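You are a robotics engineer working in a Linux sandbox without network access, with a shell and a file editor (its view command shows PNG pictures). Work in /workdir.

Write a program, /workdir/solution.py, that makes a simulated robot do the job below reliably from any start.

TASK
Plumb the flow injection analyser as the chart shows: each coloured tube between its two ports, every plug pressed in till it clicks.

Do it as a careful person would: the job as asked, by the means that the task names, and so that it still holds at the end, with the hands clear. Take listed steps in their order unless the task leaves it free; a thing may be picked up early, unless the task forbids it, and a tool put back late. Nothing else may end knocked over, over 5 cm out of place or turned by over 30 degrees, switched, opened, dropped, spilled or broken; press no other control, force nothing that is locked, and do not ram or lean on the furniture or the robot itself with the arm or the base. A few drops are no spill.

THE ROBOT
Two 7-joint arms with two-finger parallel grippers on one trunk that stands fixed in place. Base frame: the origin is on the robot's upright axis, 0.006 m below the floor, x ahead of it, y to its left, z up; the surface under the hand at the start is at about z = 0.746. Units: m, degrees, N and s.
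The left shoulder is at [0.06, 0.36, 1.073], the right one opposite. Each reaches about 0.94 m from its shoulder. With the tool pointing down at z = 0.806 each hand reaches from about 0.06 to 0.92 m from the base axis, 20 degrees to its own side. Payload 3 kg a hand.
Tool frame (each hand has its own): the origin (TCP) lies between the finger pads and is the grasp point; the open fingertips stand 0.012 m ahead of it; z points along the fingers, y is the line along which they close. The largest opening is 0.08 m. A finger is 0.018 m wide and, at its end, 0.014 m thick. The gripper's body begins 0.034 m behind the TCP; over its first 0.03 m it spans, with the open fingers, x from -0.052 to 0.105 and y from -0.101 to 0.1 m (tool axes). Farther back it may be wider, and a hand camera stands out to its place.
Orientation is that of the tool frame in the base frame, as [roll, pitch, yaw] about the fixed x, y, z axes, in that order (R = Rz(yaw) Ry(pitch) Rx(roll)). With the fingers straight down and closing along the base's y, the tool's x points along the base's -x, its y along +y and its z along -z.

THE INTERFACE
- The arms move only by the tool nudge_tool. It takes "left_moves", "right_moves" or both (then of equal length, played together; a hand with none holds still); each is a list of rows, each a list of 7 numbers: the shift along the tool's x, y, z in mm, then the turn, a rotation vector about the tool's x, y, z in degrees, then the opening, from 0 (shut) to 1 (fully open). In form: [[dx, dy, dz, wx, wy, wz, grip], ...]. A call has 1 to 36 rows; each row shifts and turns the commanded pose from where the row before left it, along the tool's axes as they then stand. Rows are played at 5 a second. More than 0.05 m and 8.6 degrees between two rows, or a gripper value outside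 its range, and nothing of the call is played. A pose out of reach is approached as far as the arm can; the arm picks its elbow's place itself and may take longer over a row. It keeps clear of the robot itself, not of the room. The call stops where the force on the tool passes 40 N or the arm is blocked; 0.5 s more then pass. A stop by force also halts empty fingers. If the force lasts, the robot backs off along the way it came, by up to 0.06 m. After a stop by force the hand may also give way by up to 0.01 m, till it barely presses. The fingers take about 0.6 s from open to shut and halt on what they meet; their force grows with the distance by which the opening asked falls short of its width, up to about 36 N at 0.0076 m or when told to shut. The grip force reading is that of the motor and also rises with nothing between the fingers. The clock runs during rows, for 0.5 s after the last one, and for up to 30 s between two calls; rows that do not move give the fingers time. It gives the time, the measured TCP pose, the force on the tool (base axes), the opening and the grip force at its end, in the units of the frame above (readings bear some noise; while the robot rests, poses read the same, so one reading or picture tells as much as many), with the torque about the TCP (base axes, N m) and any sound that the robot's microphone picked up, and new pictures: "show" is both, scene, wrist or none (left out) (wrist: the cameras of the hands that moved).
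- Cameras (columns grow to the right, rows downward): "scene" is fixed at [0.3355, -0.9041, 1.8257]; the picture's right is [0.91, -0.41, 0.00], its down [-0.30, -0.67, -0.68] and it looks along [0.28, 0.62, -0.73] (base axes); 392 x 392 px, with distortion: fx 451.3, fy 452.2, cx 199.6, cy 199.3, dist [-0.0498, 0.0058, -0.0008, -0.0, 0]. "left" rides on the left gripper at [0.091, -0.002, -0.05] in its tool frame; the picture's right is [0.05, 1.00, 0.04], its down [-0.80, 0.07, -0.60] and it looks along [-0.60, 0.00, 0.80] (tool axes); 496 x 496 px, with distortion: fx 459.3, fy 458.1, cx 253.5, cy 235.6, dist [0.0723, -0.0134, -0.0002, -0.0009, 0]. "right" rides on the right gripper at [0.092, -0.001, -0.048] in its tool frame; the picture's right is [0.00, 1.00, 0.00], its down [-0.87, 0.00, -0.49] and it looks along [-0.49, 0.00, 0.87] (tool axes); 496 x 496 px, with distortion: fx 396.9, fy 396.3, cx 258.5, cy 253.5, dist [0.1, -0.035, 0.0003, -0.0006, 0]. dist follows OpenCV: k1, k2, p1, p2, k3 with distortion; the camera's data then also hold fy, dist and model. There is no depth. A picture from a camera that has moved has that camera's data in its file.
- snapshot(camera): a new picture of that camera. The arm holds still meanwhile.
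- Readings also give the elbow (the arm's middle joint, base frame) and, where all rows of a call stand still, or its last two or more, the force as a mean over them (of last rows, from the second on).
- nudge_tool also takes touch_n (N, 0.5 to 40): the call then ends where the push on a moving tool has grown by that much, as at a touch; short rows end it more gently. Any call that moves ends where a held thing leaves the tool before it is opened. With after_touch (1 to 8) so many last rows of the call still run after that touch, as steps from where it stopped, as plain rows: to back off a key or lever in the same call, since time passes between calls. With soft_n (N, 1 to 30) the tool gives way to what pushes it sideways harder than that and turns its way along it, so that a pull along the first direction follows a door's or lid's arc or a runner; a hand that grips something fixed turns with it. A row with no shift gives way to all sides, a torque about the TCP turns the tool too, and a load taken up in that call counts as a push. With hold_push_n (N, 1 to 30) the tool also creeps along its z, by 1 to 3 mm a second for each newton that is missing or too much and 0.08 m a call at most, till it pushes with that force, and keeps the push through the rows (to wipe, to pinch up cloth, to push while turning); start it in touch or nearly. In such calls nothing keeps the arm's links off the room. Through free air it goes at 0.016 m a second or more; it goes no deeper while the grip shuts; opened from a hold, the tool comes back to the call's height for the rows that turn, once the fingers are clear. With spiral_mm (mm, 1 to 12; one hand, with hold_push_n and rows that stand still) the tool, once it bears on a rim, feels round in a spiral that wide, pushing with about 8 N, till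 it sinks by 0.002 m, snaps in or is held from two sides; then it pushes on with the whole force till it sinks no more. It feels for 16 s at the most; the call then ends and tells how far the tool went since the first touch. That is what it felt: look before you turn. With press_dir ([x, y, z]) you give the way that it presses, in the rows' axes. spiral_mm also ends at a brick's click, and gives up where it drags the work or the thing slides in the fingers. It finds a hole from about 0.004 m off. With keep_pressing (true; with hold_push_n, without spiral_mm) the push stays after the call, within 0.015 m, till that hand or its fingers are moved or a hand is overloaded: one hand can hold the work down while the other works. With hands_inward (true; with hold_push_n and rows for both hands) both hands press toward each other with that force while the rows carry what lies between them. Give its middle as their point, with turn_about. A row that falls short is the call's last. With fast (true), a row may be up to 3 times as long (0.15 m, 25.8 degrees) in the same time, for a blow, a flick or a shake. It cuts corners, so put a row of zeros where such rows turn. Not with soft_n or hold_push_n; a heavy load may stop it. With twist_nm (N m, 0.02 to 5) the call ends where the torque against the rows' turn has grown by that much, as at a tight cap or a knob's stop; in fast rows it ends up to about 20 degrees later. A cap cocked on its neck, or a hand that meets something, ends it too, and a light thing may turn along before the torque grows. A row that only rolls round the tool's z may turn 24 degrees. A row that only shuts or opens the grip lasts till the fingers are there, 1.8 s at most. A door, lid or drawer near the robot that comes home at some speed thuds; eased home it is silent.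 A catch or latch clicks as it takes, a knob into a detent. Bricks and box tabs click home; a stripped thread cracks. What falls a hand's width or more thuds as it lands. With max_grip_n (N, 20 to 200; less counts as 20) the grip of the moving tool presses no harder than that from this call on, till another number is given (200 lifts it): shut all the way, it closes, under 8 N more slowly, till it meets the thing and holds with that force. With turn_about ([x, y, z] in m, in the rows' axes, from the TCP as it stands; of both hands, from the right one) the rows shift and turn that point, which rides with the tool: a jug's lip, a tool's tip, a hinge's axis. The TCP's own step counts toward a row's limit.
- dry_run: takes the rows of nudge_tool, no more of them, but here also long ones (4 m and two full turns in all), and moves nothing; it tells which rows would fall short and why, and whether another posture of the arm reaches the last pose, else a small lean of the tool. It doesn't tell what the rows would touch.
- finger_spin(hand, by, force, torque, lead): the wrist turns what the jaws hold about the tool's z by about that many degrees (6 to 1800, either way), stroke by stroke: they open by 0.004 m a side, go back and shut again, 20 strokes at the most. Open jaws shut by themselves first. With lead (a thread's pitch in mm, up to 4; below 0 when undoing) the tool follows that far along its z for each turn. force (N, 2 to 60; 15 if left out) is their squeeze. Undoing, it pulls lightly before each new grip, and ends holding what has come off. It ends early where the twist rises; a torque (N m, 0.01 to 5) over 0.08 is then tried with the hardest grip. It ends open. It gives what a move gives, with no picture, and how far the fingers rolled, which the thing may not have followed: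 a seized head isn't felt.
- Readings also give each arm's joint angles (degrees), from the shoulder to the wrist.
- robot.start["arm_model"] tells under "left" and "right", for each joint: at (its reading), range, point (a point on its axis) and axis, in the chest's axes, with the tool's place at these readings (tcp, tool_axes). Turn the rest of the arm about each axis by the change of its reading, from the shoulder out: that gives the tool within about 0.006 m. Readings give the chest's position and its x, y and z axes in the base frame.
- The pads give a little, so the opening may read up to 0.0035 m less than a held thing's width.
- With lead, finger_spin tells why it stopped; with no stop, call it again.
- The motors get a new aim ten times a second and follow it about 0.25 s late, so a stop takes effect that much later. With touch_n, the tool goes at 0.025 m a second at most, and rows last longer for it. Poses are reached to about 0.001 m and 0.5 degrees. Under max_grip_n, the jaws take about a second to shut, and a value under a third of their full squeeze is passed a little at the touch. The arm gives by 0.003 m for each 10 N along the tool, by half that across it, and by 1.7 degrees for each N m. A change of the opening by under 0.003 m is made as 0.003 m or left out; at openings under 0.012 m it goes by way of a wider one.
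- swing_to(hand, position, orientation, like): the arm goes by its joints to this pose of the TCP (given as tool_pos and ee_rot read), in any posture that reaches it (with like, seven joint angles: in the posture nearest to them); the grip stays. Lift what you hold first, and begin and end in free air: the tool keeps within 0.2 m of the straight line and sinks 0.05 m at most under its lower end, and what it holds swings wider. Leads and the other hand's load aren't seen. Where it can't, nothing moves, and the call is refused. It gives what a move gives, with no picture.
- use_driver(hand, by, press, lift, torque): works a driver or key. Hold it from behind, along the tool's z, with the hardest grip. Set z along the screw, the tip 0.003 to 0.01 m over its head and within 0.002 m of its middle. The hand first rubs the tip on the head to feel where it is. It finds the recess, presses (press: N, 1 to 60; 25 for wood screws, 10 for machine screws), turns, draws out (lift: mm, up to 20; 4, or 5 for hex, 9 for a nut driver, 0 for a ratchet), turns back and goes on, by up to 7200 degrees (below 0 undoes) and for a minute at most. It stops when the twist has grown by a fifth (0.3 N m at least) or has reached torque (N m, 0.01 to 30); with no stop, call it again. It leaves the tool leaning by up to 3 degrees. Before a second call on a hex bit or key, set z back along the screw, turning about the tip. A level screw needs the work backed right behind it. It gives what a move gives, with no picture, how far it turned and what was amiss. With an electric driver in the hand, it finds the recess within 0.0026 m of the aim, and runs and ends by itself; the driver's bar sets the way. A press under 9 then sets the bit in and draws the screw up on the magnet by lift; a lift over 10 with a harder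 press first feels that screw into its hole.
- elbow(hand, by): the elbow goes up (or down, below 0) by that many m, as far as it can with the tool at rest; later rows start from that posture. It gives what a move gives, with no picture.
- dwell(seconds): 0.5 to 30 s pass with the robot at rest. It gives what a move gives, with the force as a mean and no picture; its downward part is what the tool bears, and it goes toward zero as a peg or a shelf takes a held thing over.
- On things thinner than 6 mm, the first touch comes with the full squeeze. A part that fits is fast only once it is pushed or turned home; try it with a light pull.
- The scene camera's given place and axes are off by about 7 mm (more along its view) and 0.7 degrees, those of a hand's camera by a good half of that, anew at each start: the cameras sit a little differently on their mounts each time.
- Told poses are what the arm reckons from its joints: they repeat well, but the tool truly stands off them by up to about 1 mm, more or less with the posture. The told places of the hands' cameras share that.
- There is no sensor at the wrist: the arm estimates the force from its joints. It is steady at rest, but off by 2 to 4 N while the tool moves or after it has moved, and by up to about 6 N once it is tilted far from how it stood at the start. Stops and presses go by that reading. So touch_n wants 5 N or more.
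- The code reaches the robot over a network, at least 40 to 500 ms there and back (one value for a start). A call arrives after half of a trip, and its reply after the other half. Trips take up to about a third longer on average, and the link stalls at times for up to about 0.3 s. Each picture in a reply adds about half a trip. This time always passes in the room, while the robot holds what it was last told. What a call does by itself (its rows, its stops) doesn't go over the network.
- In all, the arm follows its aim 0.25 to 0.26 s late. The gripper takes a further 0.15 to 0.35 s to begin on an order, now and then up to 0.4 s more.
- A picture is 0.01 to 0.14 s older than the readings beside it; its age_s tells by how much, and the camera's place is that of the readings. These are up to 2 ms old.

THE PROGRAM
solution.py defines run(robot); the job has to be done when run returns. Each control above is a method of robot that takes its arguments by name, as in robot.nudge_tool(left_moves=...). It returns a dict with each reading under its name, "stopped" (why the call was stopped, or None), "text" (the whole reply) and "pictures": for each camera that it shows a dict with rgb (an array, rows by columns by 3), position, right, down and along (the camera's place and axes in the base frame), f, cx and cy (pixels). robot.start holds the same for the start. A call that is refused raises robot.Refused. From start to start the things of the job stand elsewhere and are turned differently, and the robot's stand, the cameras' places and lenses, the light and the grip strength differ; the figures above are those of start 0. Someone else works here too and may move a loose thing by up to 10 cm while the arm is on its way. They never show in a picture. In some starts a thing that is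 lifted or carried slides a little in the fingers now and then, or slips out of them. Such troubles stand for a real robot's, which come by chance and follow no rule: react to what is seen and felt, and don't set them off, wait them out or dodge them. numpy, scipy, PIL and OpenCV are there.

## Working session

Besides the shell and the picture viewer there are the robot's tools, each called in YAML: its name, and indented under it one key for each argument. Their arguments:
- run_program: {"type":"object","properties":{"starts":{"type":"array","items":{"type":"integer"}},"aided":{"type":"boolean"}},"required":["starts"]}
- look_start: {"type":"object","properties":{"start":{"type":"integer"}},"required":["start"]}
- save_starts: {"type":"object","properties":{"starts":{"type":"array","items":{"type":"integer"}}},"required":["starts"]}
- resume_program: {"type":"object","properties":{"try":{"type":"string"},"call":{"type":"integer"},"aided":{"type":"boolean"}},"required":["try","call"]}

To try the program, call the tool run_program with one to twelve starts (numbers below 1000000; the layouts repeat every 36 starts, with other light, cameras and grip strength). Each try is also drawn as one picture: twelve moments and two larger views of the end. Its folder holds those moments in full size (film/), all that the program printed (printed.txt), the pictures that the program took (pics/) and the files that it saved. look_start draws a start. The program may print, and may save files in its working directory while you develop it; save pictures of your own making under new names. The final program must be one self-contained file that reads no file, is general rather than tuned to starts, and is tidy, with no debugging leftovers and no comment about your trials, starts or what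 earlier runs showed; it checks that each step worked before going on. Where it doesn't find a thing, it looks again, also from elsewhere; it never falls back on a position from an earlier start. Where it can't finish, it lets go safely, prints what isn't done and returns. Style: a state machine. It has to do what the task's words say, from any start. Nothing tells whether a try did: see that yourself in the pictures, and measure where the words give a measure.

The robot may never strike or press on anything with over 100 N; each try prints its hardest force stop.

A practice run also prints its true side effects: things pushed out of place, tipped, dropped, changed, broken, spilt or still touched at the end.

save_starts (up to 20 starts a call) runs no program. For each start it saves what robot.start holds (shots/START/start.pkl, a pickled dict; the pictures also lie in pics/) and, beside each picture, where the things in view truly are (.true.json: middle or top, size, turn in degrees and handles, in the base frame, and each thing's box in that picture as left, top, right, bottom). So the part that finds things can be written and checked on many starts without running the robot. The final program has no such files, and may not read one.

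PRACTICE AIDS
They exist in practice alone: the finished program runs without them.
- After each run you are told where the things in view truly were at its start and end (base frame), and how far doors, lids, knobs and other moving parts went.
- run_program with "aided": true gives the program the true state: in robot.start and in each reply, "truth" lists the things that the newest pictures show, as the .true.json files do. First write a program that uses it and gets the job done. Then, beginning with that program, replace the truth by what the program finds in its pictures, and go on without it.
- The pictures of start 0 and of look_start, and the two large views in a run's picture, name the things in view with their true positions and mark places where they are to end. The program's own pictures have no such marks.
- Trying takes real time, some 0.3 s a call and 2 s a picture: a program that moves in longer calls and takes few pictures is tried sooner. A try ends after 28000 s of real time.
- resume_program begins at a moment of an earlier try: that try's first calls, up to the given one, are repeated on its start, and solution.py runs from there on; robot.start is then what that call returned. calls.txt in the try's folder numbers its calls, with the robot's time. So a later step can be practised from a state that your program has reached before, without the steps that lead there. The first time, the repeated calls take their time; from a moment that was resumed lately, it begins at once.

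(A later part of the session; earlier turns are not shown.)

```bash
cd /workdir && sed -n 255,560p src/i_job.py
```

```text
            return self.inspect
        self.colour = self.waiting()[0]
        self.queue.remove(self.colour)
        self.seated = self.progress.setdefault(self.colour, [])
        self.plans = {hand: self.planner.link(hand, self.links[self.colour]) for hand in HANDS}
        if all(plan.seats is None for plan in self.plans.values()):
            print(f"{self.colour}: its ports are out of reach")
            return self.next_tube
        return self.choose

    def rear_slant(self, hold, plan):
        """The slant, as near to the planned one as can be, at which the fitter gets at a plug held like this."""
        offered = slant_of(hold.grip)
        return float(np.clip(plan.seats[len(self.seated)].slant, offered - 42, offered - 5))

    def can_offer(self, hand, hold, plan):
        """Whether this hold lets the plan's fitter take the plug from behind."""
        off = abs(self.rear_slant(hold, plan) - plan.seats[len(self.seated)].slant)
        return hand == plan.helper and hold.kind == "front" and off < (20 if self.seated else 2.5)

    def best_plan(self, hand, hold):
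        """The plan with the least cost, counting how often the tube would have to change hands."""
        def cost(plan):
            if plan.seats is None or self.can_offer(hand, hold, plan):
                return plan.cost
            return plan.cost + (1.5 if hand == plan.fitter else 3.0)

        plan = min(self.plans.values(), key=cost)
        return plan._replace(cost=cost(plan))

    def choose(self):
        """The next step, from what is seated and what the hands hold."""
        self.check_grips()
        if len(self.seated) == 2:
            return self.next_tube
        if len(self.setbacks) >= SETBACKS_A_TUBE:
            return self.put_down if self.holds else self.next_tube
        if not self.holds:
            return self.unplug if self.seated else self.pick if self.colour in self.lying else self.search
        hand, hold = next(iter(self.holds.items()))
        if self.plan is None:
            self.plan = self.best_plan(hand, hold)
        ready = hand == self.plan.fitter and hold.kind == "rear"
        if len(self.holds) == 2:
            return self.bring_first if ready else self.change_hands
        if self.can_offer(hand, hold, self.plan):
            return self.hand_over
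        if self.seated:
            return self.bring_second if ready else self.put_down
        return self.catch

    def take_stock(self):
        """After a setback: feels what the hands still hold. A step that keeps failing gets a fresh grip."""
        rig = self.rig
        rig.call("dwell", seconds=1.0)
        for hand in sorted(HANDS, key=rig.width):
            if hand in self.holds and self.grips(hand, self.holds[hand]):
                continue
            if list(self.holds) == [hand] and self.grips(hand, self.holds[hand]._replace(kind="tube")):
                self.holds[hand] = self.holds[hand]._replace(kind="tube")
            else:
                self.withdraw(hand)
        if not self.links:
            return self.survey if self.panel is None else self.study_chart
        if self.colour is None:
            return self.inspect
        lowest = min((rig.pose(hand).p[2] for hand in self.holds), default=np.inf)
        if lowest < self.panel.z + 0.12 and not self.seated:
            with contextlib.suppress(Setback):
                rig.go({hand: rig.pose(hand).shifted(0.12 * UP) for hand in HANDS})
        if self.holds and max(self.streaks.values()) >= TRIES_A_STEP:
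            self.streaks.clear()
            return self.put_down
        return self.choose

    # ------------------------------------------------------------ taking a tube up

    def grasps(self, witness, plugs):
        """Ways to take the lying tube, each as (cost, (what is gripped, hold))."""
        scale = self.panel.scale
        for plug in plugs:
            plug = levelled(plug)
            for slant, skew in itertools.product((10, 5, 0), (0, -15, 15)):
                hold = Hold("front", front_grip(slant, scale), TUBE_LENGTH)
                yield (10 - slant) / 15 + abs(skew) / 25, (plug.turned(EX, skew), hold)
            places = [(0.8, plug, "body", 0.006, TUBE_LENGTH)]
            places += [(2.5 + count / 25, place, "tube", 0.01, TUBE_LENGTH - 0.005 * (count + 2))
                       for count, place in enumerate(trace_tube(witness, plug, 0.1))][3::2]
            for (cost, place, kind, depth, hang), slant, way, skew in itertools.product(
                    places, (0, 10, -15, 20, -30, -42), (0, 180), (0, -18, 18, -36, 36)):
                grip = Pose(np.zeros(3), turn(EX, way)).then(cross_grip(0.0, slant, depth))
                cost += (slant / 25) ** 2 + way / 360 + (skew / 22) ** (2 if kind == "tube" else 4)
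                yield cost, (place.turned(EX, skew), Hold(kind, grip, hang))

    def landing(self, place, hold):
        """The tool's pose for a grasp, with the fingertips just on what the thing lies on."""
        tool = place.then(hold.grip)
        ground = max(self.panel.z if self.panel.covers(place.p) else self.panel.table, place.p[2] - 0.014)
        return tool.backed((fingertips_height(tool) - ground) / tool.R[2, 2])

    def clutter(self, witness):
        """A picture that is bright where this view shows a tube, a plug or a plug's white tip."""
        palette, rgb = self.palettes[witness.view.hand], witness.rgb
        around = cv2.medianBlur(rgb.mean(-1).astype(np.uint8), 25) + np.float32(1)
        tips = ndimage.maximum_filter(np.clip((rgb.mean(-1) / around - 1.3) / 0.2, 0, 1), 5)
        return np.max([tips, *(palette.likeness(rgb, colour, 0.65 * np.median(rgb)) for colour in COLOURS)], axis=0)

    def best_grasp(self, witness, plugs):
        """A grasp with room for the fingers and the palm, away from where a grasp has just failed."""
        rig, hand, clutter = self.rig, witness.view.hand, self.clutter(witness)
        balls = [(*place + up * UP, BODY_RADIUS) for place in self.plugged_places() for up in (0.007, 0.015, 0.023)]
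        # Of a lying plug only the core counts, as it rolls aside from a graze.
        balls = np.array(balls + [(*plug.backed(along).p, 0.002) for plug in plugs for along in (-0.008, 0.008)])

        def strain(option):
            tool = self.landing(*option)
            covered = witness.view.sample(tool.out(SOLES), clutter).mean(1)
            cost = np.sum(5 * covered + 40 * covered ** 3)
            cost += 3 * sum(norm(tool.p - fumble) < 0.01 for fumble in self.fumbles)
            cost += 20 * (arm_body(rig.chains[hand], rig.joints(hand), tool, PICK_OPENING).clearance(balls) < 0.003)
            return cost + rig.strain({hand: tool}, PICK_OPENING)

        options = [(cost + self.best_plan(hand, grasp[1]).cost, grasp) for cost, grasp in self.grasps(witness, plugs)]
        grasp = rig.cheapest(options, strain)[1]
        if grasp is None:
            raise Setback("the tube can't be reached")
        return grasp

    def pick(self):
        """Takes the tube off the table, by the front of a plug if that can be done."""
        rig, place = self.rig, self.lying.pop(self.colour)
        hand = "left" if place[1] > 0 else "right"
        outward = bearing(place - rig.chains[hand].points[0])
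        far = self.witness(self.view_of(hand, place, outward - 100 * SIDE[hand], 18, 0.32))
        plugs = [fit.plug for fit in self.lying_plugs(far)]
        if not plugs:
            self.decoys = [*self.decoys[-2:], place]
            raise Setback("the tube isn't where it seemed to lie")
        self.lying[self.colour] = plugs[0].backed(0.02).p
        place, hold = self.best_grasp(far, plugs)
        rig.asked[hand] = PICK_OPENING
        rig.travel({hand: self.landing(place, hold).shifted(0.045 * UP)}, rig.floor + 0.19)
        near = self.witness(rig.look(hand))
        plug = min(plugs, key=lambda plug: norm(plug.p - place.p))
        if hold.kind == "tube":
            across = place.out(np.outer(np.linspace(-0.005, 0.005, 11), EY))
            there = near.view.sample(across[None], near.image)[..., 0].max() > 0.4
        else:
            fit = locate([near, far], plug, ON_TABLE, 0.0007)
            there = fit.scores[0] > SURE
            place, plug = levelled(fit.plug).then(levelled(plug).inverse().then(place)), fit.plug
        if not there:
            raise Setback("the tube has been moved")
        tool = self.landing(place, hold)
        self.fumbles.append(tool.p)
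        rig.move(hand, tool.shifted(0.004 * UP), touch_n=12)
        if rig.shift(hand, tool.p - 0.003 * UP - rig.pose(hand).p, CREEP, touch_n=6):
            rig.shift(hand, 0.0003 * UP, CREEP)
        if hold.kind != "tube":
            place = place.turned(EY, np.degrees(np.arcsin(plug.R[2, 2])))
            grip = place.inverse().then(rig.pose(hand))
            hold = hold._replace(grip=Pose(grip.p * [1, 0, 1], grip.R))
        self.close_on(hand, hold)
        self.plan, self.fumbles = None, []
        del self.lying[self.colour]
        rig.move(hand, tool.shifted(0.02 * UP))
        over = Pose(np.mean([plug.p for plug in plugs], axis=0) - 0.04 * heading(outward), tool.R)
        stops = rig.chains[hand].way(over.at_height(rig.floor + 0.25), self.rest(hand), np.linspace(0, 1, 9))
        rig.travel(rig.cheapest(enumerate({hand: stop} for stop in stops), rig.strain)[1])
        return self.choose

    # ------------------------------------------------------------ from hand to hand

    def catch(self):
        """The free hand takes the hanging plug by its front; a tube that has kept a bend is turned to suit."""
        rig = self.rig
        (holder, hold), = self.holds.items()
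        catcher, side = OTHER[holder], SIDE[holder]
        toward_camera = outlet(hold)[0] > 0
        R = fingers_down(50 * side, -20) if toward_camera else fingers_down(-90 * side, -5)
        top = Pose(self.planner.clearing + [0.02, 0.0, 0.11], R)
        under = top.out([0.04 if toward_camera else -0.03, 0, 0]) - hold.hang * UP
        slant = SPREAD_APART + (max(self.plan.seats[int(hold.kind == "rear")].slant, 0)
                                if catcher == self.plan.helper else 0)
        grip = front_grip(slant, self.panel.scale)
        aside, ready = (Pose(under, fingers_down(yaw * side)).then(grip) for yaw in (115, 85))
        rig.asked[catcher] = 0.04
        rig.travel({holder: top, catcher: aside.backed(0.13)}, self.cruise() - 0.08)
        witnesses = [self.witness(rig.look(catcher), kind=AirWitness)]
        rig.travel({catcher: ready.backed(0.12)})
        witnesses.insert(0, self.witness(rig.look(catcher), kind=AirWitness))
        fit = find_hanging(witnesses, top.p, hold.hang)
        if fit is None:
            raise Setback("no plug hangs from the hand")
        plug, skew, poses = self.plan_catch(holder, fit.plug, ready, grip)
        rig.travel({**poses, catcher: poses[catcher].backed(0.1)})
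        plug = self.sight_hanging(catcher, poses[catcher].backed(0.04), plug)
        rig.move(catcher, plug.turned(EX, skew).then(grip))
        self.close_on(catcher, Hold("front", grip, TUBE_LENGTH))
        return self.choose

    def plan_catch(self, holder, hanging, ready, grip):
        """Where the holder best brings the hanging plug, the grip's skew, and both hands' poses then."""
        rig, catcher, top = self.rig, OTHER[holder], self.rig.pose(holder)
        easy = heading(100 * SIDE[holder]) + (ready.R[2, 2] - 0.5) * UP
        options = []
        for spin, roll, part in itertools.product(range(-180, 180, 30), range(-90, 91, 15), (0, 1)):
            motion = Pose(top.p, turn(UP, spin)).then(Pose(-top.p, np.eye(3)))
            motion = motion.shifted(part * (ready.p + 0.02 * UP - motion.out(hanging.p)))
            plug = motion.then(hanging)
            plug = Pose(plug.p, frame(plug.R[:, 2], -ready.R[:, 2])).turned(UP, roll)
            for skew in (0, -12, 12):
                tool = plug.turned(EX, skew).then(grip)
                cost = abs(spin) / 50 + abs(skew) / 30 + part / 2 + norm(ready.step_to(tool)[3:]) / 40
                if tool.R[2, 2] < ready.R[2, 2] + 0.15 and angle_between(tool.R[:, 2], easy) < 50:
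                    options.append((cost, (plug, skew, {holder: motion.then(top), catcher: tool})))
        best = rig.cheapest(options, lambda option: max(
            rig.strain({**option[2], catcher: option[2][catcher].backed(back)}) for back in (0.0, 0.1)))[1]
        if best is None:
            raise Setback("the hanging plug can't be reached")
        return best

    def sight_hanging(self, hand, near, guess):
        """The hanging plug's pose, seen from beside this pose and from it; the views agree once it hangs still."""
        for _ in range(3):
            witnesses = []
            for asides in ((0.045, -0.045, 0.0), (0.0,)):
                self.rig.go(*({hand: near.shifted(aside * SIDE[hand] * near.R[:, 1])} for aside in asides))
                witnesses.insert(0, self.witness(self.rig.look(hand), kind=AirWitness))
            fit = fit_plug(witnesses, guess, SWUNG, 4)
            if fit.scores[0] > SURE and min(fit.scores) > max(fit.scores) - 0.3:
                if way_round(witnesses, fit.plug) < BACK_TO_FRONT:
                    raise Setback("the plug hangs the other way round")
                return sharpen(witnesses, fit.plug, 0.0007)
        raise Setback("the hanging plug has swung away")

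    def side_by_side(self, holder, wanted):
        """Stops that bring the hand that caught the lower plug round to these poses, shifted into the clearing."""
        rig, catcher = self.rig, OTHER[holder]
        place = self.planner.clearing - 0.04 * UP - 0.06 * SIDE[holder] * EY
        goals = {hand: pose.shifted(place - wanted[catcher].p) for hand, pose in wanted.items()}
        drop = rig.pose(holder).p[2] - rig.pose(catcher).p[2]
        if drop < 0.08:
            return [rig.stance().poses, goals]
        halfway = {hand: rig.chains[hand].way(rig.pose(hand), pose, 0.5)[0] for hand, pose in goals.items()}
        aside = unit((wanted[catcher].p - wanted[holder].p) * [1, 1, 0]) - 0.5 * UP
        halfway[catcher] = Pose(halfway[holder].p + min(0.62 * self.holds[holder].hang, 0.12) * aside,
                                halfway[catcher].R)
        return [halfway, goals]

    def change_hands(self):
        """The hand that caught the lower plug lifts it, and the first hand lets its end down."""
        rig = self.rig
        (holder, hold), (catcher, _) = self.holds.items()
        side, options = SIDE[holder], []
        apart, rise = (np.interp(hold.hang, (0.1, 0.2), ends) for ends in ((0.075, 0.115), (-0.025, 0.04)))
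        for spin, lower in itertools.product(range(-150, 151, 30), (0.0, 0.025)):
            wanted = {holder: Pose(np.zeros(3), turn(UP, spin) @ rig.pose(holder).R),
                      catcher: Pose(np.array([0.0, -apart * side, rise - lower]), fingers_down(75 * side, 60))}
            astray = angle_between(wanted[holder].out(outlet(hold)), -side * EY)
            options.append((abs(spin) / 80 + (astray / 60) ** 2 + 20 * lower, self.side_by_side(holder, wanted)))
        stops = rig.cheapest(options, lambda stops: rig.strain(stops[-1], 0.04))[1]
        if stops is None:
            raise Setback("the hands can't stand side by side")
        self.carry(stops[-1], stops[:-1])
        self.let_go(holder, 0.04)
        rig.travel({holder: rig.pose(holder).shifted([0, 0.1 * side, 0.07]),
                    catcher: rig.pose(catcher).at_height(self.cruise())})
        return self.choose

    def hand_over(self):
        """The helper offers its plug, and the fitter takes it from behind."""
        rig, plan = self.rig, self.plan
        fitter, helper = plan.fitter, plan.helper
        slant = self.rear_slant(self.holds[helper], plan)
        meeting = self.planner.meeting(fitter, self.holds[helper].grip, slant, *self.seated)[1]
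        if meeting is None:
            raise Setback("the hands can't meet")
        plug, offering = meeting
        grip = rear_grip(slant)
        rig.asked[fitter] = WIDE
        goals = {fitter: plug.then(grip).backed(RUN_UP), helper: offering}
        if self.seated:
            self.carry(goals)
        else:
            rig.travel(goals, self.cruise())
        far = rig.look(fitter)
        tool = self.sight_offered([far], plug).then(grip)
        # Coming in from above, the palm lays the tube down on the side away from the camera.
        rig.go(*({fitter: tool.backed(0.1).shifted(above * tool.R[:, 0])} for above in (0.08, 0.05, 0.025, 0.0)))
        rig.go(*({fitter: tool.backed(back)} for back in (0.025, 0.04, 0.06)), pace=0.012)
        tool = self.sight_offered([rig.look(fitter), far], plug).then(grip)
        *aside, behind = tool.into(rig.pose(fitter).p)
        if norm(aside) > -0.15 * behind:
            rig.move(fitter, tool.backed(-0.8 * behind))
        rig.go(*({fitter: tool.backed(short)} for short in np.arange(0, 0.006, 0.0007)), pace=SLOW)
        self.close_on(fitter, Hold("rear", grip.backed(-tool.into(rig.pose(fitter).p)[2]), 0.18))
        self.let_go(helper, WIDE)
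        rig.move(helper, rig.pose(helper).backed(0.03).shifted(0.03 * plug.R[:, 2]), STEADY)
        return self.choose

    def sight_offered(self, views, planned):
        """The offered plug's pose, if it is near enough to the planned one."""
        kinds = (Witness, GlossWitness) if self.colour == "black" else (Witness,)
        self.measure_grip(self.plan.helper, views, kinds=kinds)
        held = self.held_plug(self.plan.helper)
```

```bash
cd /workdir && cat src/g_rig.py src/b_panel.py
```

```text
# ---------------------------------------------------------------- the robot


class Setback(Exception):
    """A step did not go as planned; the state machine takes stock and goes on."""


class BadGrip(Setback):
    """A setback that only a fresh grip can mend."""


FAST, STEADY, SLOW, CREEP = 0.04, 0.018, 0.008, 0.001  # metres a row
SHUT, AJAR, WIDE = 0.0, 0.021, 0.03  # openings round a plug
TURN_A_ROW, ROWS_A_CALL = 8.0, 36
DRIFT = np.radians(12)  # how far a joint may stray from the planned posture

# Where the hands are, and how their arms stand there.
Stance = namedtuple("Stance", "poses joints")


class Rig:
    """The robot's readings and moves. Every move is first checked against the room and the other arm."""

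    def __init__(self, robot):
        self.robot = robot
        self.reply = start = robot.start
        chest = Pose(np.array(start["chest position"]), np.array(start["chest axes"]).T)
        self.fixes = {hand: np.zeros(6) for hand in HANDS}
        self.chains = {}
        for hand in HANDS:
            camera = self.pose(hand).inverse().then(View(start["pictures"][hand], hand, self.fixes[hand]).eye)
            self.chains[hand] = Chain(start["arm_model"][hand], chest, SIDE[hand], camera)
        self.asked = {hand: min(self.width(hand), FULL_OPENING) for hand in HANDS}
        self.floor, self.room = TABLE_GUESS, {}
        self.clicks = self.pops = 0
        self.chance, self.whim = np.random.default_rng(0), 0.0

    # ------------------------------------------------------------ readings

    def call(self, control, **arguments):
        try:
            self.reply = getattr(self.robot, control)(**arguments)
        except self.robot.Refused as refusal:
            raise Setback(f"refused: {refusal}") from refusal
        sounds = [line for line in self.reply["text"].splitlines() if line.startswith("heard")]
        self.clicks += any("snap" in line or "click" in line for line in sounds)
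        self.pops += any("pop" in line for line in sounds)
        return self.reply["stopped"]

    def pose(self, hand):
        axes = Rotation.from_euler("xyz", self.reply[f"{hand}_ee_rot"], degrees=True).as_matrix()
        return Pose(np.array(self.reply[f"{hand}_tool_pos"], float), axes)

    def joints(self, hand):
        return np.radians(self.reply[f"{hand}_joint angles"])

    def stance(self):
        return Stance(*({hand: reading(hand) for hand in HANDS} for reading in (self.pose, self.joints)))

    def width(self, hand):
        return float(self.reply[f"{hand}_width"])

    def force(self, hand):
        return np.array(self.reply[f"{hand}_ft_force"], float)

    def look(self, hand):
        bodies = [arm_body(self.chains[each], self.joints(each), self.pose(each), self.width(each)) for each in HANDS]
        return View(self.robot.snapshot(camera=hand)["pictures"][hand], hand, self.fixes[hand], bodies)

    def aimed(self, hand, target, yaw, lean, distance):
        """The tool's pose from which its camera looks at the target, leaning this far from plumb."""
        camera = self.chains[hand].camera
        R = fingers_down(yaw, lean - angle_between(camera.R[:, 2], UP))
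        return Pose(np.asarray(target) - R @ (camera.p + distance * camera.R[:, 2]), R)

    # ------------------------------------------------------------ foresight

    def body(self, hand, pose, joints):
        return arm_body(self.chains[hand], joints, pose, max(self.width(hand), self.asked[hand]))

    def gaps(self, bodies, moving):
        """The gaps between the arms, and from the moving ones to the table and each thing in the room."""
        gaps = [bodies["left"].gap(bodies["right"])] if len(bodies) == 2 else []
        for hand in moving:
            gaps.append(bodies[hand].low[2] - self.floor + 0.004)
            gaps += [bodies[hand].gap(thing) for thing in self.room.values()]
        return np.array(gaps)

    def strain(self, poses, opening=AJAR, fingers=True):
        """How awkward it is to hold one hand or both at these poses; infinite if it can't be done."""
        cost, bodies = 0.0, {}
        for hand, pose in poses.items():
            chain = self.chains[hand]
            joints = chain.reach(pose)
            if joints is None or chain.ease(joints) < 5:
                return np.inf
            cost += (max(0.0, 24 - chain.ease(joints)) / 10) ** 3
            bodies[hand] = arm_body(chain, joints, pose, opening, fingers)
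        gaps = self.gaps(bodies, poses)
        if gaps.min() < 0.003:
            return np.inf
        gaps[0] -= 0.008 * (len(poses) == 2)
        return cost + float(np.sum((np.maximum(0.011 - gaps, 0) / 0.008) ** 2))

    def cheapest(self, options, strain):
        """The (cost, option) with the least sum of its own cost and its strain; (inf, None) if none works.

        After a setback some whim is added to the costs, so that a step is not tried twice in the same way.
        """
        best = (np.inf, None)
        options = [(cost + self.whim * self.chance.random(), option) for cost, option in options]
        for cost, option in sorted(options, key=lambda pair: pair[0]):
            if cost >= best[0] - 0.2:
                break
            best = min(best, (cost + strain(option), option), key=lambda pair: pair[0])
        return best

    def paths(self, poses, goals, pace):
        """Each moving hand's pose at every row on the straight way to its goal."""
        rows = 1.0
        for hand, goal in goals.items():
            way = self.chains[hand].way(poses[hand], goal, np.linspace(0, 1, 17))
            turning = 16 * max(norm(a.step_to(b)[3:]) for a, b in zip(way, way[1:]))
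            rows = max(rows, norm(goal.p - poses[hand].p) / pace, turning / TURN_A_ROW)
        # Speeding up over four rows, one period of a hanging tube, leaves it without swing.
        speed = np.convolve(np.ones(int(np.ceil(rows))), np.ones(4 if pace > SLOW else 1))
        parts = np.cumsum([0, *speed]) / speed.sum()
        return {hand: self.chains[hand].way(poses[hand], goal, parts) for hand, goal in goals.items()}

    def foresee(self, stance, goals, pace, allowed=None):
        """The stance after a straight move; None unless it keeps its margin, or as much of it as its ends do."""
        paths = self.paths(stance.poses, goals, pace)
        stances = [stance]
        for row in list(zip(*paths.values()))[1:]:
            poses, joints = map(dict, stances[-1])
            for hand, pose in zip(paths, row):
                chain = self.chains[hand]
                solved = chain.solve(pose, joints[hand])
                if solved is None or np.abs(solved - joints[hand]).max() > 0.5:
                    return None
                if chain.ease(solved) < min(0.0, chain.ease(stance.joints[hand]) - 3.0):
                    return None
                poses[hand], joints[hand] = pose, solved
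            if allowed and not allowed(poses):
                return None
            stances.append(Stance(poses, joints))

        def gaps(at):
            return self.gaps({hand: self.body(hand, at.poses[hand], at.joints[hand]) for hand in HANDS}, goals)

        first, last = gaps(stance), gaps(stances[-1])
        least = np.minimum(np.clip(last, 0.0, pace / 2), first) - 0.0015
        return stances[-1] if all(last >= least) and all(all(gaps(at) >= least) for at in stances[1:-1]) else None

    def settled(self, stance):
        """The same poses, with those elbows upright again that have strayed and have room to come back."""
        bodies = {hand: self.body(hand, stance.poses[hand], stance.joints[hand]) for hand in HANDS}
        joints = dict(stance.joints)
        for hand, pose in stance.poses.items():
            upright = self.chains[hand].reach(pose)
            if upright is not None and np.abs(upright - joints[hand]).max() > DRIFT:
                tidied = {**bodies, hand: self.body(hand, pose, upright)}
                if all(self.gaps(tidied, [hand]) > np.minimum(self.gaps(bodies, [hand]) - 0.002, 0.005)):
                    bodies, joints[hand] = tidied, upright
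        return Stance(stance.poses, joints)

    def varied(self, via, ends, size):
        """A random stop near this one: shifted by about `size`, and turned part way to an end or upright."""
        stop, common = {}, self.chance.normal(size=3)
        for hand, pose in via.items():
            chain = self.chains[hand]
            shift = size * (0.6 * common + self.chance.random() * (self.chance.normal(size=3) + SIDE[hand] * EY))
            others = [*(end[hand] for end in ends), Pose(pose.p, fingers_down(chain.yaw(pose)))]
            pose, = chain.way(pose, others[self.chance.integers(3)], min(1.0, 12 * size * self.chance.random()))
            stop[hand] = pose.shifted(shift).at_height(via[hand].p[2] + 0.6 * abs(shift[2]))
        return stop

    def find_way(self, vias, goals, allowed):
        """Stops near these vias through which the hands get to their goals."""
        for least in (0.0, 0.02, 0.04, 0.06, 0.09, 0.12):
            stance, stops = self.stance(), []
            for via in vias:
                for size in least + np.linspace(0, 0.1, 20):
                    stop = self.varied(via, (stance.poses, goals), size)
                    there = self.foresee(stance, stop, FAST, allowed)
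                    there = there and self.settled(there)
                    if there and via is not vias[-1]:
                        stance, stops = there, [*stops, stop]
                        break
                    if there and self.foresee(there, goals, FAST, allowed):
                        return [*stops, stop, goals]
        raise Setback("no clear way")

    # ------------------------------------------------------------ moves

    def play(self, steps, **options):
        """Sends each hand's steps as rows; gives why they were stopped, if they were."""
        moves = {f"{hand}_moves": [[*map(float, step), self.asked[hand] / FULL_OPENING] for step in rows]
                 for hand, rows in steps.items()}
        for first in range(0, max(map(len, moves.values())), ROWS_A_CALL):
            part = {name: rows[first:first + ROWS_A_CALL] for name, rows in moves.items()}
            stopped = self.call("nudge_tool", **part, **options)
            if stopped:
                return stopped
        return None

    def jaws(self, hand, opening):
        self.asked[hand] = opening
        self.play({hand: [np.zeros(6)]})

    def shift(self, hand, by, pace, **options):
        """A short, straight and unchecked move, for work in contact."""
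        count = max(1, round(norm(by) / pace))
        pose = self.pose(hand)
        return self.play({hand: [pose.step_to(pose.shifted(by / count))] * count}, **options)

    def follow(self, goals, pace, **options):
        paths = self.paths(self.stance().poses, goals, pace)
        stopped = self.play({hand: [a.step_to(b) for a, b in zip(path, path[1:])] for hand, path in paths.items()},
                            **options)
        if stopped:
            raise Setback(stopped)
        if any(norm(self.pose(hand).p - goal.p) > 0.015 for hand, goal in goals.items()):
            raise Setback("an arm fell short")

    def settle(self):
        """Brings strayed elbows back, in swings so short that the tools stay in place."""
        for hand, upright in self.settled(self.stance()).joints.items():
            pose, joints = self.pose(hand), self.joints(hand)
            angles = Rotation.from_matrix(pose.R).as_euler("xyz", degrees=True).tolist()
            swings = int(np.ceil(np.abs(upright - joints).max() / (2 * DRIFT)))
            with contextlib.suppress(Setback):
                for like in np.degrees(np.linspace(joints, upright, swings + 1)[1:]):
                    self.call("swing_to", hand=hand, position=pose.p.tolist(), orientation=angles, like=like.tolist())

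    def go(self, *choices, pace=STEADY, **options):
        """Moves straight to the first of these goals, each for one hand or both, to which the way is clear."""
        for goals in choices:
            if self.foresee(self.stance(), goals, pace):
                return self.follow(goals, pace, **options)
        raise Setback("no straight way")

    def move(self, hand, pose, pace=SLOW, **options):
        self.go({hand: pose}, pace=pace, **options)

    def travel(self, goals, height=0.0, vias=None, allowed=None):
        """Takes the hands to their goals by any clear way: near these vias, or else at least this high."""
        if vias is None:
            vias = [{hand: poses[hand].at_height(max(poses[hand].p[2], height)) for hand in goals}
                    for poses in (self.stance().poses, goals)]
        for stop in self.find_way(vias, goals, allowed):
            if any(np.abs(self.pose(hand).step_to(pose)).max() > 3 for hand, pose in stop.items()):
                self.follow(stop, FAST)
            self.settle()


# ---------------------------------------------------------------- the analyser

# Ports as (column, row): PUMP is column 0, and row 0 is at the back.
PORTS = [(c, r) for c in range(5) for r in range(3) if (c, r) != (3, 2)]
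PORT_PITCH = np.array([0.05, 0.07])
RING_RADIUS, BORE_RADIUS = 0.009, 0.0025
TABLE_GUESS = 0.74
PANEL_HALF, PANEL_HEIGHT = np.array([0.085, 0.18]), 0.046


class Panel:
    """The analyser's top. Its frame sits on the middle port, x to the back, y to PUMP."""

    def __init__(self, values):
        self.values = np.array(values, float)
        self.yaw = float(values[3])
        self.pose = Pose(self.values[:3], turn(UP, self.yaw))
        self.pitch = self.values[4:6]
        self.scale = float(self.pitch[1] / PORT_PITCH[1])
        self.z = float(values[2])
        self.table = self.z - PANEL_HEIGHT * self.scale

    def port(self, port):
        return self.pose.out([(1 - port[1]) * self.pitch[0], (2 - port[0]) * self.pitch[1], 0.0])

    def covers(self, points):
        return np.all(np.abs(self.pose.into(points)[..., :2]) < PANEL_HALF * self.scale, axis=-1)


def ring_match(view, grid, step, scale):
    """How much each point of a level grid looks like the middle of a port."""
    half = int(round(0.0112 / step))
    radius = np.hypot(*np.mgrid[-half:half + 1, -half:half + 1]) * step / scale
    ring = 0.2 * np.tanh((radius - RING_RADIUS) / 0.0007) + 0.22 * np.tanh((radius - BORE_RADIUS) / 0.0007)
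    grey = np.pad(view.sample(grid).mean(-1), half, mode="edge")
    return cv2.matchTemplate(grey, ring.astype(np.float32), cv2.TM_CCOEFF_NORMED)


def find_rings(view, grid, scale):
    """The places on this level grid, of 1 mm steps, at which a ring shows."""
    return [grid[i, j] for i, j in peaks(ring_match(view, grid, 0.001, scale) * view.shows(grid, 8), 0.68, 15)]


def fit_pattern(marks, pitch, slack):
    """Lays the pattern of ports over these marks in a level plane; None if it doesn't fit."""
    if len(marks) < len(PORTS) - 1:
        return None
    tree = cKDTree(marks)
    cells = np.array([[1 - r, 2 - c, 0] for c, r in PORTS]) * [*pitch, 0]
    best, best_score = None, len(PORTS) - 2.0
    for a, b in itertools.permutations(marks, 2):
        yaw = wrap(bearing(b - a) - 90.0)
        scale = norm(b - a) / (3 * pitch[1])
        if not 0.8 < scale < 1.12 or abs(yaw) > 80:
            continue
        turned = cells @ turn(UP, yaw).T * scale
        origins = a - turned
        scores = np.clip(1 - (tree.query(origins[:, None] + turned)[0] / slack) ** 2, 0, 1).sum(1)
        if scores.max() > best_score:
            best, best_score = Panel([*origins[scores.argmax()], yaw, *pitch * scale]), scores.max()
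    return best


def find_panel(views, z):
    """The analyser's top, from the rings that show at about this height; or None."""
    grid = level_grid((0.35, 0.95), (-0.45, 0.5), z, 0.001)
    return fit_pattern([ring for view in views for ring in find_rings(view, grid, 0.95)], PORT_PITCH, 0.012)


def sight_port(view, place, scale, reach=0.004, floor=0.85):
    """The middle of the ring that shows near this place, or None."""
    step = 0.0004
    if not view.shows(place + 0.011 * np.array([EX, -EX, EY, -EY])).all():
        return None
    span = (-reach - 0.012, reach + 0.012)
    grid = place + level_grid(span, span, 0.0, step)
    score = ring_match(view, grid, step, scale)
    i, j = np.unravel_index(np.argmax(score * (norm(grid - place) < reach)), score.shape)
    if score[i, j] < floor or score[i, j] < score[i - 1:i + 2, j - 1:j + 2].max(initial=2.0 * (i * j == 0)):
        return None
    shift = [(a - c) / (2 * min(a - 2 * b + c, -1e-9)) for a, b, c in (score[i - 1:i + 2, j], score[i, j - 1:j + 2])]
    return grid[i, j] + step * np.array([*shift, 0.0])


def shows_empty(view, place, scale):
    """Whether a port's dark bore shows. From straight above a seated plug looks much alike, so that doesn't count."""
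    middle = sight_port(view, place, scale, 0.008, 0.88)
    if middle is None or angle_between(view.eye.p - place, UP) < 12:
        return False
    circle = np.array([heading(angle) for angle in range(0, 360, 20)])
    bore, ring = view.sample(middle + np.multiply.outer([0.0008, 0.005], circle)).mean(-1)
    return bore.mean() < 0.7 * np.percentile(ring, 20)


def track(view, panel, ports):
    """The panel as it now stands, judged by these free ports; the same one unless it has clearly moved."""
    grid = panel.pose.out(level_grid((-0.17, 0.17), (-0.26, 0.26), 0.0, 0.001))
    rings = [sight_port(view, ring, panel.scale) for ring in find_rings(view, grid, panel.scale)]
    rings = np.reshape([ring for ring in rings if ring is not None], (-1, 3))
    places = np.reshape([panel.port(port) for port in ports], (-1, 3))

    def matches(shift):
        return np.nonzero(cdist(rings, places + shift) < 0.009)

    shifts = [np.zeros(3), *(rings[:, None] - places).reshape(-1, 3)]
    seen, known = matches(max(shifts, key=lambda shift: len(matches(shift)[0]) - min(norm(shift) / 0.02, 1.5)))
    now, was = rings[seen], places[known]
    if norm(now - was).max(initial=0.0) < 0.0015:
        return panel
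    a, b = was - was.mean(0), now - now.mean(0)
    turned = np.degrees(np.cross(a, b)[:, 2].sum() / (np.sum(a * a) + 0.02 ** 2))
    middle = now.mean(0) + turn(UP, turned) @ (panel.pose.p - was.mean(0))
    return Panel([*middle, panel.yaw + turned, *panel.pitch])


def anchor(view, panel, ports):
    """Shifts a view so that the first of these ports that it shows lies where it belongs; False if none shows."""
    for port in ports:
        sighted = sight_port(view, panel.port(port), panel.scale, RING_RADIUS)
        if sighted is not None:
            view.eye = view.eye.shifted(panel.port(port) - sighted)
            return True
    return False


def calibrate(views, panel):
    """Solves for the panel and both cameras' mounts together from all sighted ports.

    Gives the panel, the mounts' corrections and the mean miss in pixels.
    """
    sightings = []
    for view in views:
        seen = {port: sight_port(view, panel.port(port), panel.scale, 0.018, 0.75) for port in PORTS}
        seen = {port: view.project(place) for port, place in seen.items() if place is not None}
        if seen:
            sightings.append((view, list(seen), np.array(list(seen.values()))))
    spread = np.tile([0.003, 0.003, 0.008, 0.006, 0.006, 0.006], 2)

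    def unpack(x):
        return Panel(x[:6]), dict(zip(HANDS, (x[6:18] * spread).reshape(2, 6)))

    def misses(x):
        guess, fixes = unpack(x)
        out = []
        for (view, ports, pixels), slack in zip(sightings, x[18:].reshape(-1, 3)):
            view.correct(fixes[view.hand])
            places = np.array([guess.port(port) for port in ports]) + slack * 0.0003
            out.append((view.project(places) - pixels).ravel())
        return np.concatenate(out)

    start = np.concatenate([panel.values, np.zeros(12 + 3 * len(sightings))])
    x = least_squares(lambda x: np.concatenate([misses(x) / 0.15, x[6:]]), start,
                      loss="soft_l1", f_scale=2.5, x_scale="jac", max_nfev=40).x
    return (*unpack(x), float(np.abs(misses(x)).mean()))
```

```bash
cd /workdir && cat src/a_base.py && cat src/z_debug.py && ls runs | tail -20 && ls runs/035_start47* | head -30
```

```text
"""Plumbs the flow injection analyser as its chart shows.

The plugs lie flat and the ports face up, so the two hands work together. The
helper takes a plug by its front and offers it; the fitter takes it from behind,
in line with its fingers, and presses it home. A state machine (class Job) picks
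each step from what the hands hold and from what is seated, so that a slip or a
miss only leads back to an earlier state.

Lengths are in metres and angles in degrees.
"""
import contextlib
import functools
import itertools
from collections import Counter, namedtuple

import cv2
import numpy as np
from scipy import ndimage
from scipy.optimize import least_squares, linear_sum_assignment
from scipy.spatial import cKDTree
from scipy.spatial.distance import cdist
from scipy.spatial.transform import Rotation

# ---------------------------------------------------------------- geometry

EX, EY, UP = np.eye(3)
HANDS = ("left", "right")
SIDE = {"left": 1.0, "right": -1.0}
OTHER = {"left": "right", "right": "left"}


def unit(v):
    v = np.asarray(v, float)
    return v / np.maximum(np.linalg.norm(v, axis=-1, keepdims=True), 1e-12)


def norm(v):
    return np.linalg.norm(v, axis=-1)


def turn(axis, degrees):
    return Rotation.from_rotvec(unit(axis) * np.radians(degrees)).as_matrix()


def heading(degrees):
    return np.array([np.cos(np.radians(degrees)), np.sin(np.radians(degrees)), 0.0])


def bearing(v):
    return float(np.degrees(np.arctan2(v[1], v[0])))


def wrap(degrees):
    return (degrees + 180.0) % 360.0 - 180.0


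def angle_between(a, b):
    return float(np.degrees(np.arccos(np.clip(unit(a) @ unit(b), -1.0, 1.0))))


def frame(z, x):
    """Axes with this z, and with x as near to the given one as can be."""
    z = unit(z)
    x = unit(x - z * (x @ z))
    return np.column_stack([x, np.cross(z, x), z])


def fingers_down(yaw, tilt=0.0):
    """Tool axes whose camera faces along `yaw`; `tilt` swings the fingers that way."""
    return turn(UP, yaw) @ np.diag([-1.0, 1.0, -1.0]) @ turn(EY, -tilt)


class Pose(namedtuple("Pose", "p R")):
    """A place p with axes R (as columns)."""

    def out(self, points):
        return np.asarray(points) @ self.R.T + self.p

    def into(self, points):
        return (np.asarray(points) - self.p) @ self.R

    def shifted(self, by):
        return Pose(self.p + by, self.R)

    def backed(self, by):
        return Pose(self.p - self.R[:, 2] * by, self.R)

    def at_height(self, z):
        return Pose(np.array([self.p[0], self.p[1], z]), self.R)

    def turned(self, axis, degrees):
        """Turned about one of its own axes."""
        return Pose(self.p, self.R @ turn(axis, degrees))

    def then(self, local):
        return Pose(self.out(local.p), self.R @ local.R)

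    def inverse(self):
        return Pose(-self.p @ self.R, self.R.T)

    def step_to(self, other):
        """The shift in mm and the turn that lead to the other pose, in this one's axes."""
        spin = Rotation.from_matrix(self.R.T @ other.R).as_rotvec(degrees=True)
        return np.concatenate([1000 * self.into(other.p), spin])


# ---------------------------------------------------------------- cameras


class View:
    """A picture with its camera model; `fix` corrects the camera's mount; `bodies` are the arms then."""

    def __init__(self, picture, hand, fix, bodies=()):
        self.rgb = np.ascontiguousarray(picture["rgb"])
        self.hand, self.bodies = hand, bodies
        self.focal = np.array([picture["f"], picture.get("fy", picture["f"])], float)
        self.middle = np.array([picture["cx"], picture["cy"]], float)
        self.dist = np.array(picture.get("dist", np.zeros(5)), float)
        axes = np.column_stack([picture["right"], picture["down"], picture["along"]])
        self.told = Pose(np.array(picture["position"], float), Rotation.from_matrix(axes).as_matrix())
        self.correct(fix)

    def correct(self, fix):
        self.eye = Pose(self.told.out(fix[:3]), self.told.R @ Rotation.from_rotvec(fix[3:]).as_matrix())

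    def project(self, points):
        local = self.eye.into(points)
        depth = np.maximum(local[..., 2], 1e-4)
        x, y = local[..., 0] / depth, local[..., 1] / depth
        k1, k2, p1, p2 = self.dist[:4]
        r2 = np.minimum(x * x + y * y, 1.5)
        gain = 1.0 + k1 * r2 + k2 * r2 * r2
        xc, yc = np.clip(x, -1.0, 1.0), np.clip(y, -1.0, 1.0)
        u = x * gain + 2 * p1 * xc * yc + p2 * (r2 + 2 * xc * xc)
        v = y * gain + p1 * (r2 + 2 * yc * yc) + 2 * p2 * xc * yc
        return np.stack([u, v], -1) * self.focal + self.middle

    def shows(self, points, margin=2.0):
        uv = self.project(points)
        size = np.array(self.rgb.shape[1::-1])
        return np.all((uv > margin) & (uv < size - 1 - margin), -1)

    def rays(self, pixels):
        flat = ((np.asarray(pixels, float) - self.middle) / self.focal).reshape(-1, 1, 2)
        flat = cv2.undistortPoints(flat, np.eye(3), self.dist).reshape(-1, 2)
        return unit(np.column_stack([flat, np.ones(len(flat))]) @ self.eye.R.T)

    def onto(self, pixels, z):
        """Where these pixels' rays meet the level plane at height z."""
        rays = self.rays(pixels)
        return self.eye.p + rays * ((z - self.eye.p[2]) / np.minimum(rays[:, 2:], -1e-3))

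    def sample(self, points, image=None):
        """The image's values at a 2-D array of points in space."""
        uv = np.clip(self.project(points), -10, 2000).astype(np.float32)
        image = self.rgb.astype(np.float32) if image is None else image
        return cv2.remap(image, uv[..., 0], uv[..., 1], cv2.INTER_LINEAR, borderMode=cv2.BORDER_REPLICATE)


def level_grid(x_range, y_range, z, step):
    x, y = np.meshgrid(np.arange(*x_range, step), np.arange(*y_range, step), indexing="ij")
    return np.stack([x, y, np.full_like(x, z)], -1)


def peaks(score, floor, size):
    return np.argwhere((score == ndimage.maximum_filter(score, size)) & (score > floor))




# ======== DEBUG ========
import pickle, time, io, os, traceback, builtins, base64, zlib
np.set_printoptions(precision=4, suppress=True, linewidth=220)
T0 = time.time()
D = dict(calls=0, pics=0, truth=None, job=None, fits=[], steps=0)
def log(*a):
    with open('log.txt', 'a') as f: builtins.print(*a, file=f)
def print(*a):
    D['n'] = D.get('n', 0) + 1; log('!!', *a)
    if 'plumbed' in str(a[0]): builtins.print(*a, f"({D['n'] - 1} setbacks)")
class _P(pickle.Pickler):
    def persistent_id(self, o):
        if isinstance(o, type) and o in (Pose, Panel, Palette, Body, Hold, Seat, Plan, Chain, Fit, View, Witness, Rig, Planner, Stance): return o.__name__
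        if o is D.get('robot'): return '_robot'
class _U(pickle.Unpickler):
    def persistent_load(self, n): return D['robot'] if n == '_robot' else globals()[n]
def dump(o, f):
    with open(f, 'wb') as h: _P(h, 4).dump(o)
_call = Rig.call
def call(self, control, **kw):
    r = _call(self, control, **kw); D['calls'] += 1; l = self.reply
    extra = [x[:260] for x in l['text'].split('\n') if not x.startswith(('left_', 'right_', 'chest', 'time')) and 'joints allow' not in x]
    hs = [h for h in HANDS if h + '_moves' in kw or kw.get('hand') == h]
    log(f"#{D['calls']} t={l['time']} [{time.time()-T0:.0f}s] {control} {max([len(kw.get(h+'_moves',[])) for h in HANDS])}", {k: v for k, v in kw.items() if 'moves' not in k} or '', extra or '')
    if D.get('state') in ('press', 'line_up') and D['job'].plan.fitter in D['job'].holds: log('     to port', (1000 * D['job'].tip_to_port()).round(2), f"room {1000 * (fingertips_height(self.pose(D['job'].plan.fitter)) - D['job'].panel.z):.1f}")
    for h in hs:
        p = self.pose(h); q = self.chains[h].reach(p)
        log(f"     {h[0]} {p.p} yaw {self.chains[h].yaw(p):.0f} tilt {angle_between(p.R[:,2],-UP):.1f} F{l[h+'_ft_force']} w {l[h+'_width']} g {l[h+'_grasp_force']} q{np.round(l[h+'_joint angles']).astype(int).tolist()} dq {None if q is None else int(np.abs(np.degrees(q)-l[h+'_joint angles']).max())}")
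    return r
Rig.call = call
def look(self, hand):
    r = self.robot.snapshot(camera=hand); D['calls'] += 1; D['pics'] += 1
    v = View(r["pictures"][hand], hand, self.fixes[hand], [arm_body(self.chains[e], self.joints(e), self.pose(e), self.width(e)) for e in HANDS]); v.n = D['calls']
    v.state = {k: x for k, x in self.reply.items() if k not in ('pictures', 'arm_model', 'truth', 'text')}; v.truth = r.get('truth')
    b = v.bodies; v.bodies = [Body(x.pose, x.boxes) for x in b]; dump(v, f"v{v.n:04d}.pkl"); v.bodies = b
    log(f"#{D['calls']} look {hand}")
    return v
Rig.look = look
def note(kind, ws, guess, r, **more):
    if r is None: return log('     ', kind, 'none', [w.view.n for w in ws])
    guess = guess or r.plug
    c = D['job'].colour; tr = [t for w in ws for t in (w.view.truth or []) if t['name'].startswith(f'{c} l')]
    t = min(tr, key=lambda t: norm(t['centre'] - r.plug.p), default=None)
    log(f"     fit{len(D['fits'])} {kind} v{[w.view.n for w in ws]} {r.score:.2f} {r.scores.round(2)} d={(1000*guess.into(r.plug.p)).round(1)} lean={np.degrees(r.plug.R[:,2]@guess.R[:,:2]).round(1)} at {r.plug.p} tilt {angle_between(r.plug.R[:,2],-UP):.1f}",
        '' if t is None else f"TRUE err {(1000*(r.plug.backed(-.0015).p-t['centre'])).round(1)} tilt {t.get('tilt')}")
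    D['fits'].append(dict(views=[(w.view.n, w.view.eye) for w in ws], guess=guess, fit=r, colour=c, state=D['state'], kind=kind, **more))
_fit, _locate, _hanging, _lying = fit_plug, locate, find_hanging, find_lying
def fit_plug(ws, guess, spread, seeds=1):
    r = _fit(ws, guess, spread, seeds)
    if spread is SWUNG: note('swung', ws, guess, r, spread=spread, seeds=seeds)
    return r
def locate(ws, guess, spreads, slack):
    r = _locate(ws, guess, spreads, slack); note('locate', ws, guess, r, spread=spreads, slack=slack); return r
def find_hanging(ws, top, hang):
    r = _hanging(ws, top, hang); note('hang', ws, None, r, top=top, hang=hang); return r
def find_lying(w, *a):
    r = _lying(w, *a)
    if D['state'] == 'pick':
        for x in r: note('lying', [w], None, x)
    return r
_anchor, _track = anchor, track
def anchor(v, *a):
    e = v.eye.p; r = _anchor(v, *a); log('     anchor', r, (1000 * (v.eye.p - e)).round(2)); return r
def track(v, p, *a):
    r = _track(v, p, *a)
    if r is not p: log('     TRACK moved', (1000 * (r.pose.p - p.pose.p)).round(1), round(r.yaw - p.yaw, 2))
    return r
_play = Rig.play
def play(self, steps, **k):
    a = {h: (self.pose(h), self.joints(h)) for h in HANDS}; r = _play(self, steps, **k)
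    with open('moves.pkl', 'ab') as f: _P(f, 4).dump((D['calls'], a, steps, {h: (self.pose(h), self.joints(h)) for h in HANDS}, r))
    return r
Rig.play = play
_follow = Rig.follow
def follow(self, goals, pace, **k):
    _follow(self, goals, pace, **k)
    if pace <= SLOW: log('     off', *[((1000 * (self.pose(h).p - p.p)).round(1), (1000 * (self.pose(h).backed(-.03).p - p.backed(-.03).p)).round(1)) for h, p in goals.items()])
Rig.follow = follow
_step = Job.step
def step(self, state):
    D['job'] = self; n = D['state'] = state.__name__
    if n not in ('choose',):
        log(f"== {self.colour} {n} after call {D['calls']} t={self.rig.reply['time']} holds { {h:(x.kind,(1000*x.grip.p).round(1).tolist(),round(slant_of(x.grip))) for h,x in self.holds.items()} } plan {self.plan and (round(self.plan.cost,1),self.plan.fitter,[(s.port,round(s.yaw),s.slant) for s in self.plan.seats])}")
        rep = self.rig.reply; self.rig.reply = {k: x for k, x in rep.items() if k not in ('pictures', 'arm_model', 'truth')}
        dump((self.__dict__, n), f"s{D['calls']:04d}.pkl"); self.rig.reply = rep
        dump(D['fits'], 'fits.pkl')
    if n == 'press': log('     mouth', self.over_port(0.0).p)
    if STOP(self, n): return None
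    return _step(self, state)
Job.step = step
def run(robot):
    D['robot'] = robot
    try:
        if RESUME:
            job = Job.__new__(Job); d, n = _U(io.BytesIO(zlib.decompress(base64.b64decode(RESUME[1])))).load()
            job.__dict__.update(d); job.rig.reply = robot.start; D['calls'] = RESUME[0]; D['job'] = job; D['state'] = 'x'
            state = EXPERIMENT(job) if EXPERIMENT else getattr(job, n)
            while state is not None: state = job.step(state)
        else:
            Job(robot).run()
    except Exception:
        builtins.print(traceback.format_exc()[-900:]); log(traceback.format_exc())
    dump(D['fits'], 'fits.pkl')
    log('END', time.time() - T0)
STOP = lambda job, n: False
RESUME = EXPERIMENT = None
030_start94
031_start490
032_start490
033_start490
034_start22
034_start44
034_start47
034_start490
034_start60
034_start67
035_start166
035_start191
035_start212
035_start33
035_start47
035_start52
035_start64
035_start75
035_start83
035_start88
calls.txt
film
film.png
fits.pkl
log.txt
moves.pkl
pics
printed.txt
s0000.pkl
s0018.pkl
s0024.pkl
s0027.pkl
s0039.pkl
s0050.pkl
s0074.pkl
s0082.pkl
s0093.pkl
s0104.pkl
s0107.pkl
s0108.pkl
s0119.pkl
s0125.pkl
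s0136.pkl
s0147.pkl
s0150.pkl
s0151.pkl
s0166.pkl
s0177.pkl
s0191.pkl
s0198.pkl
```

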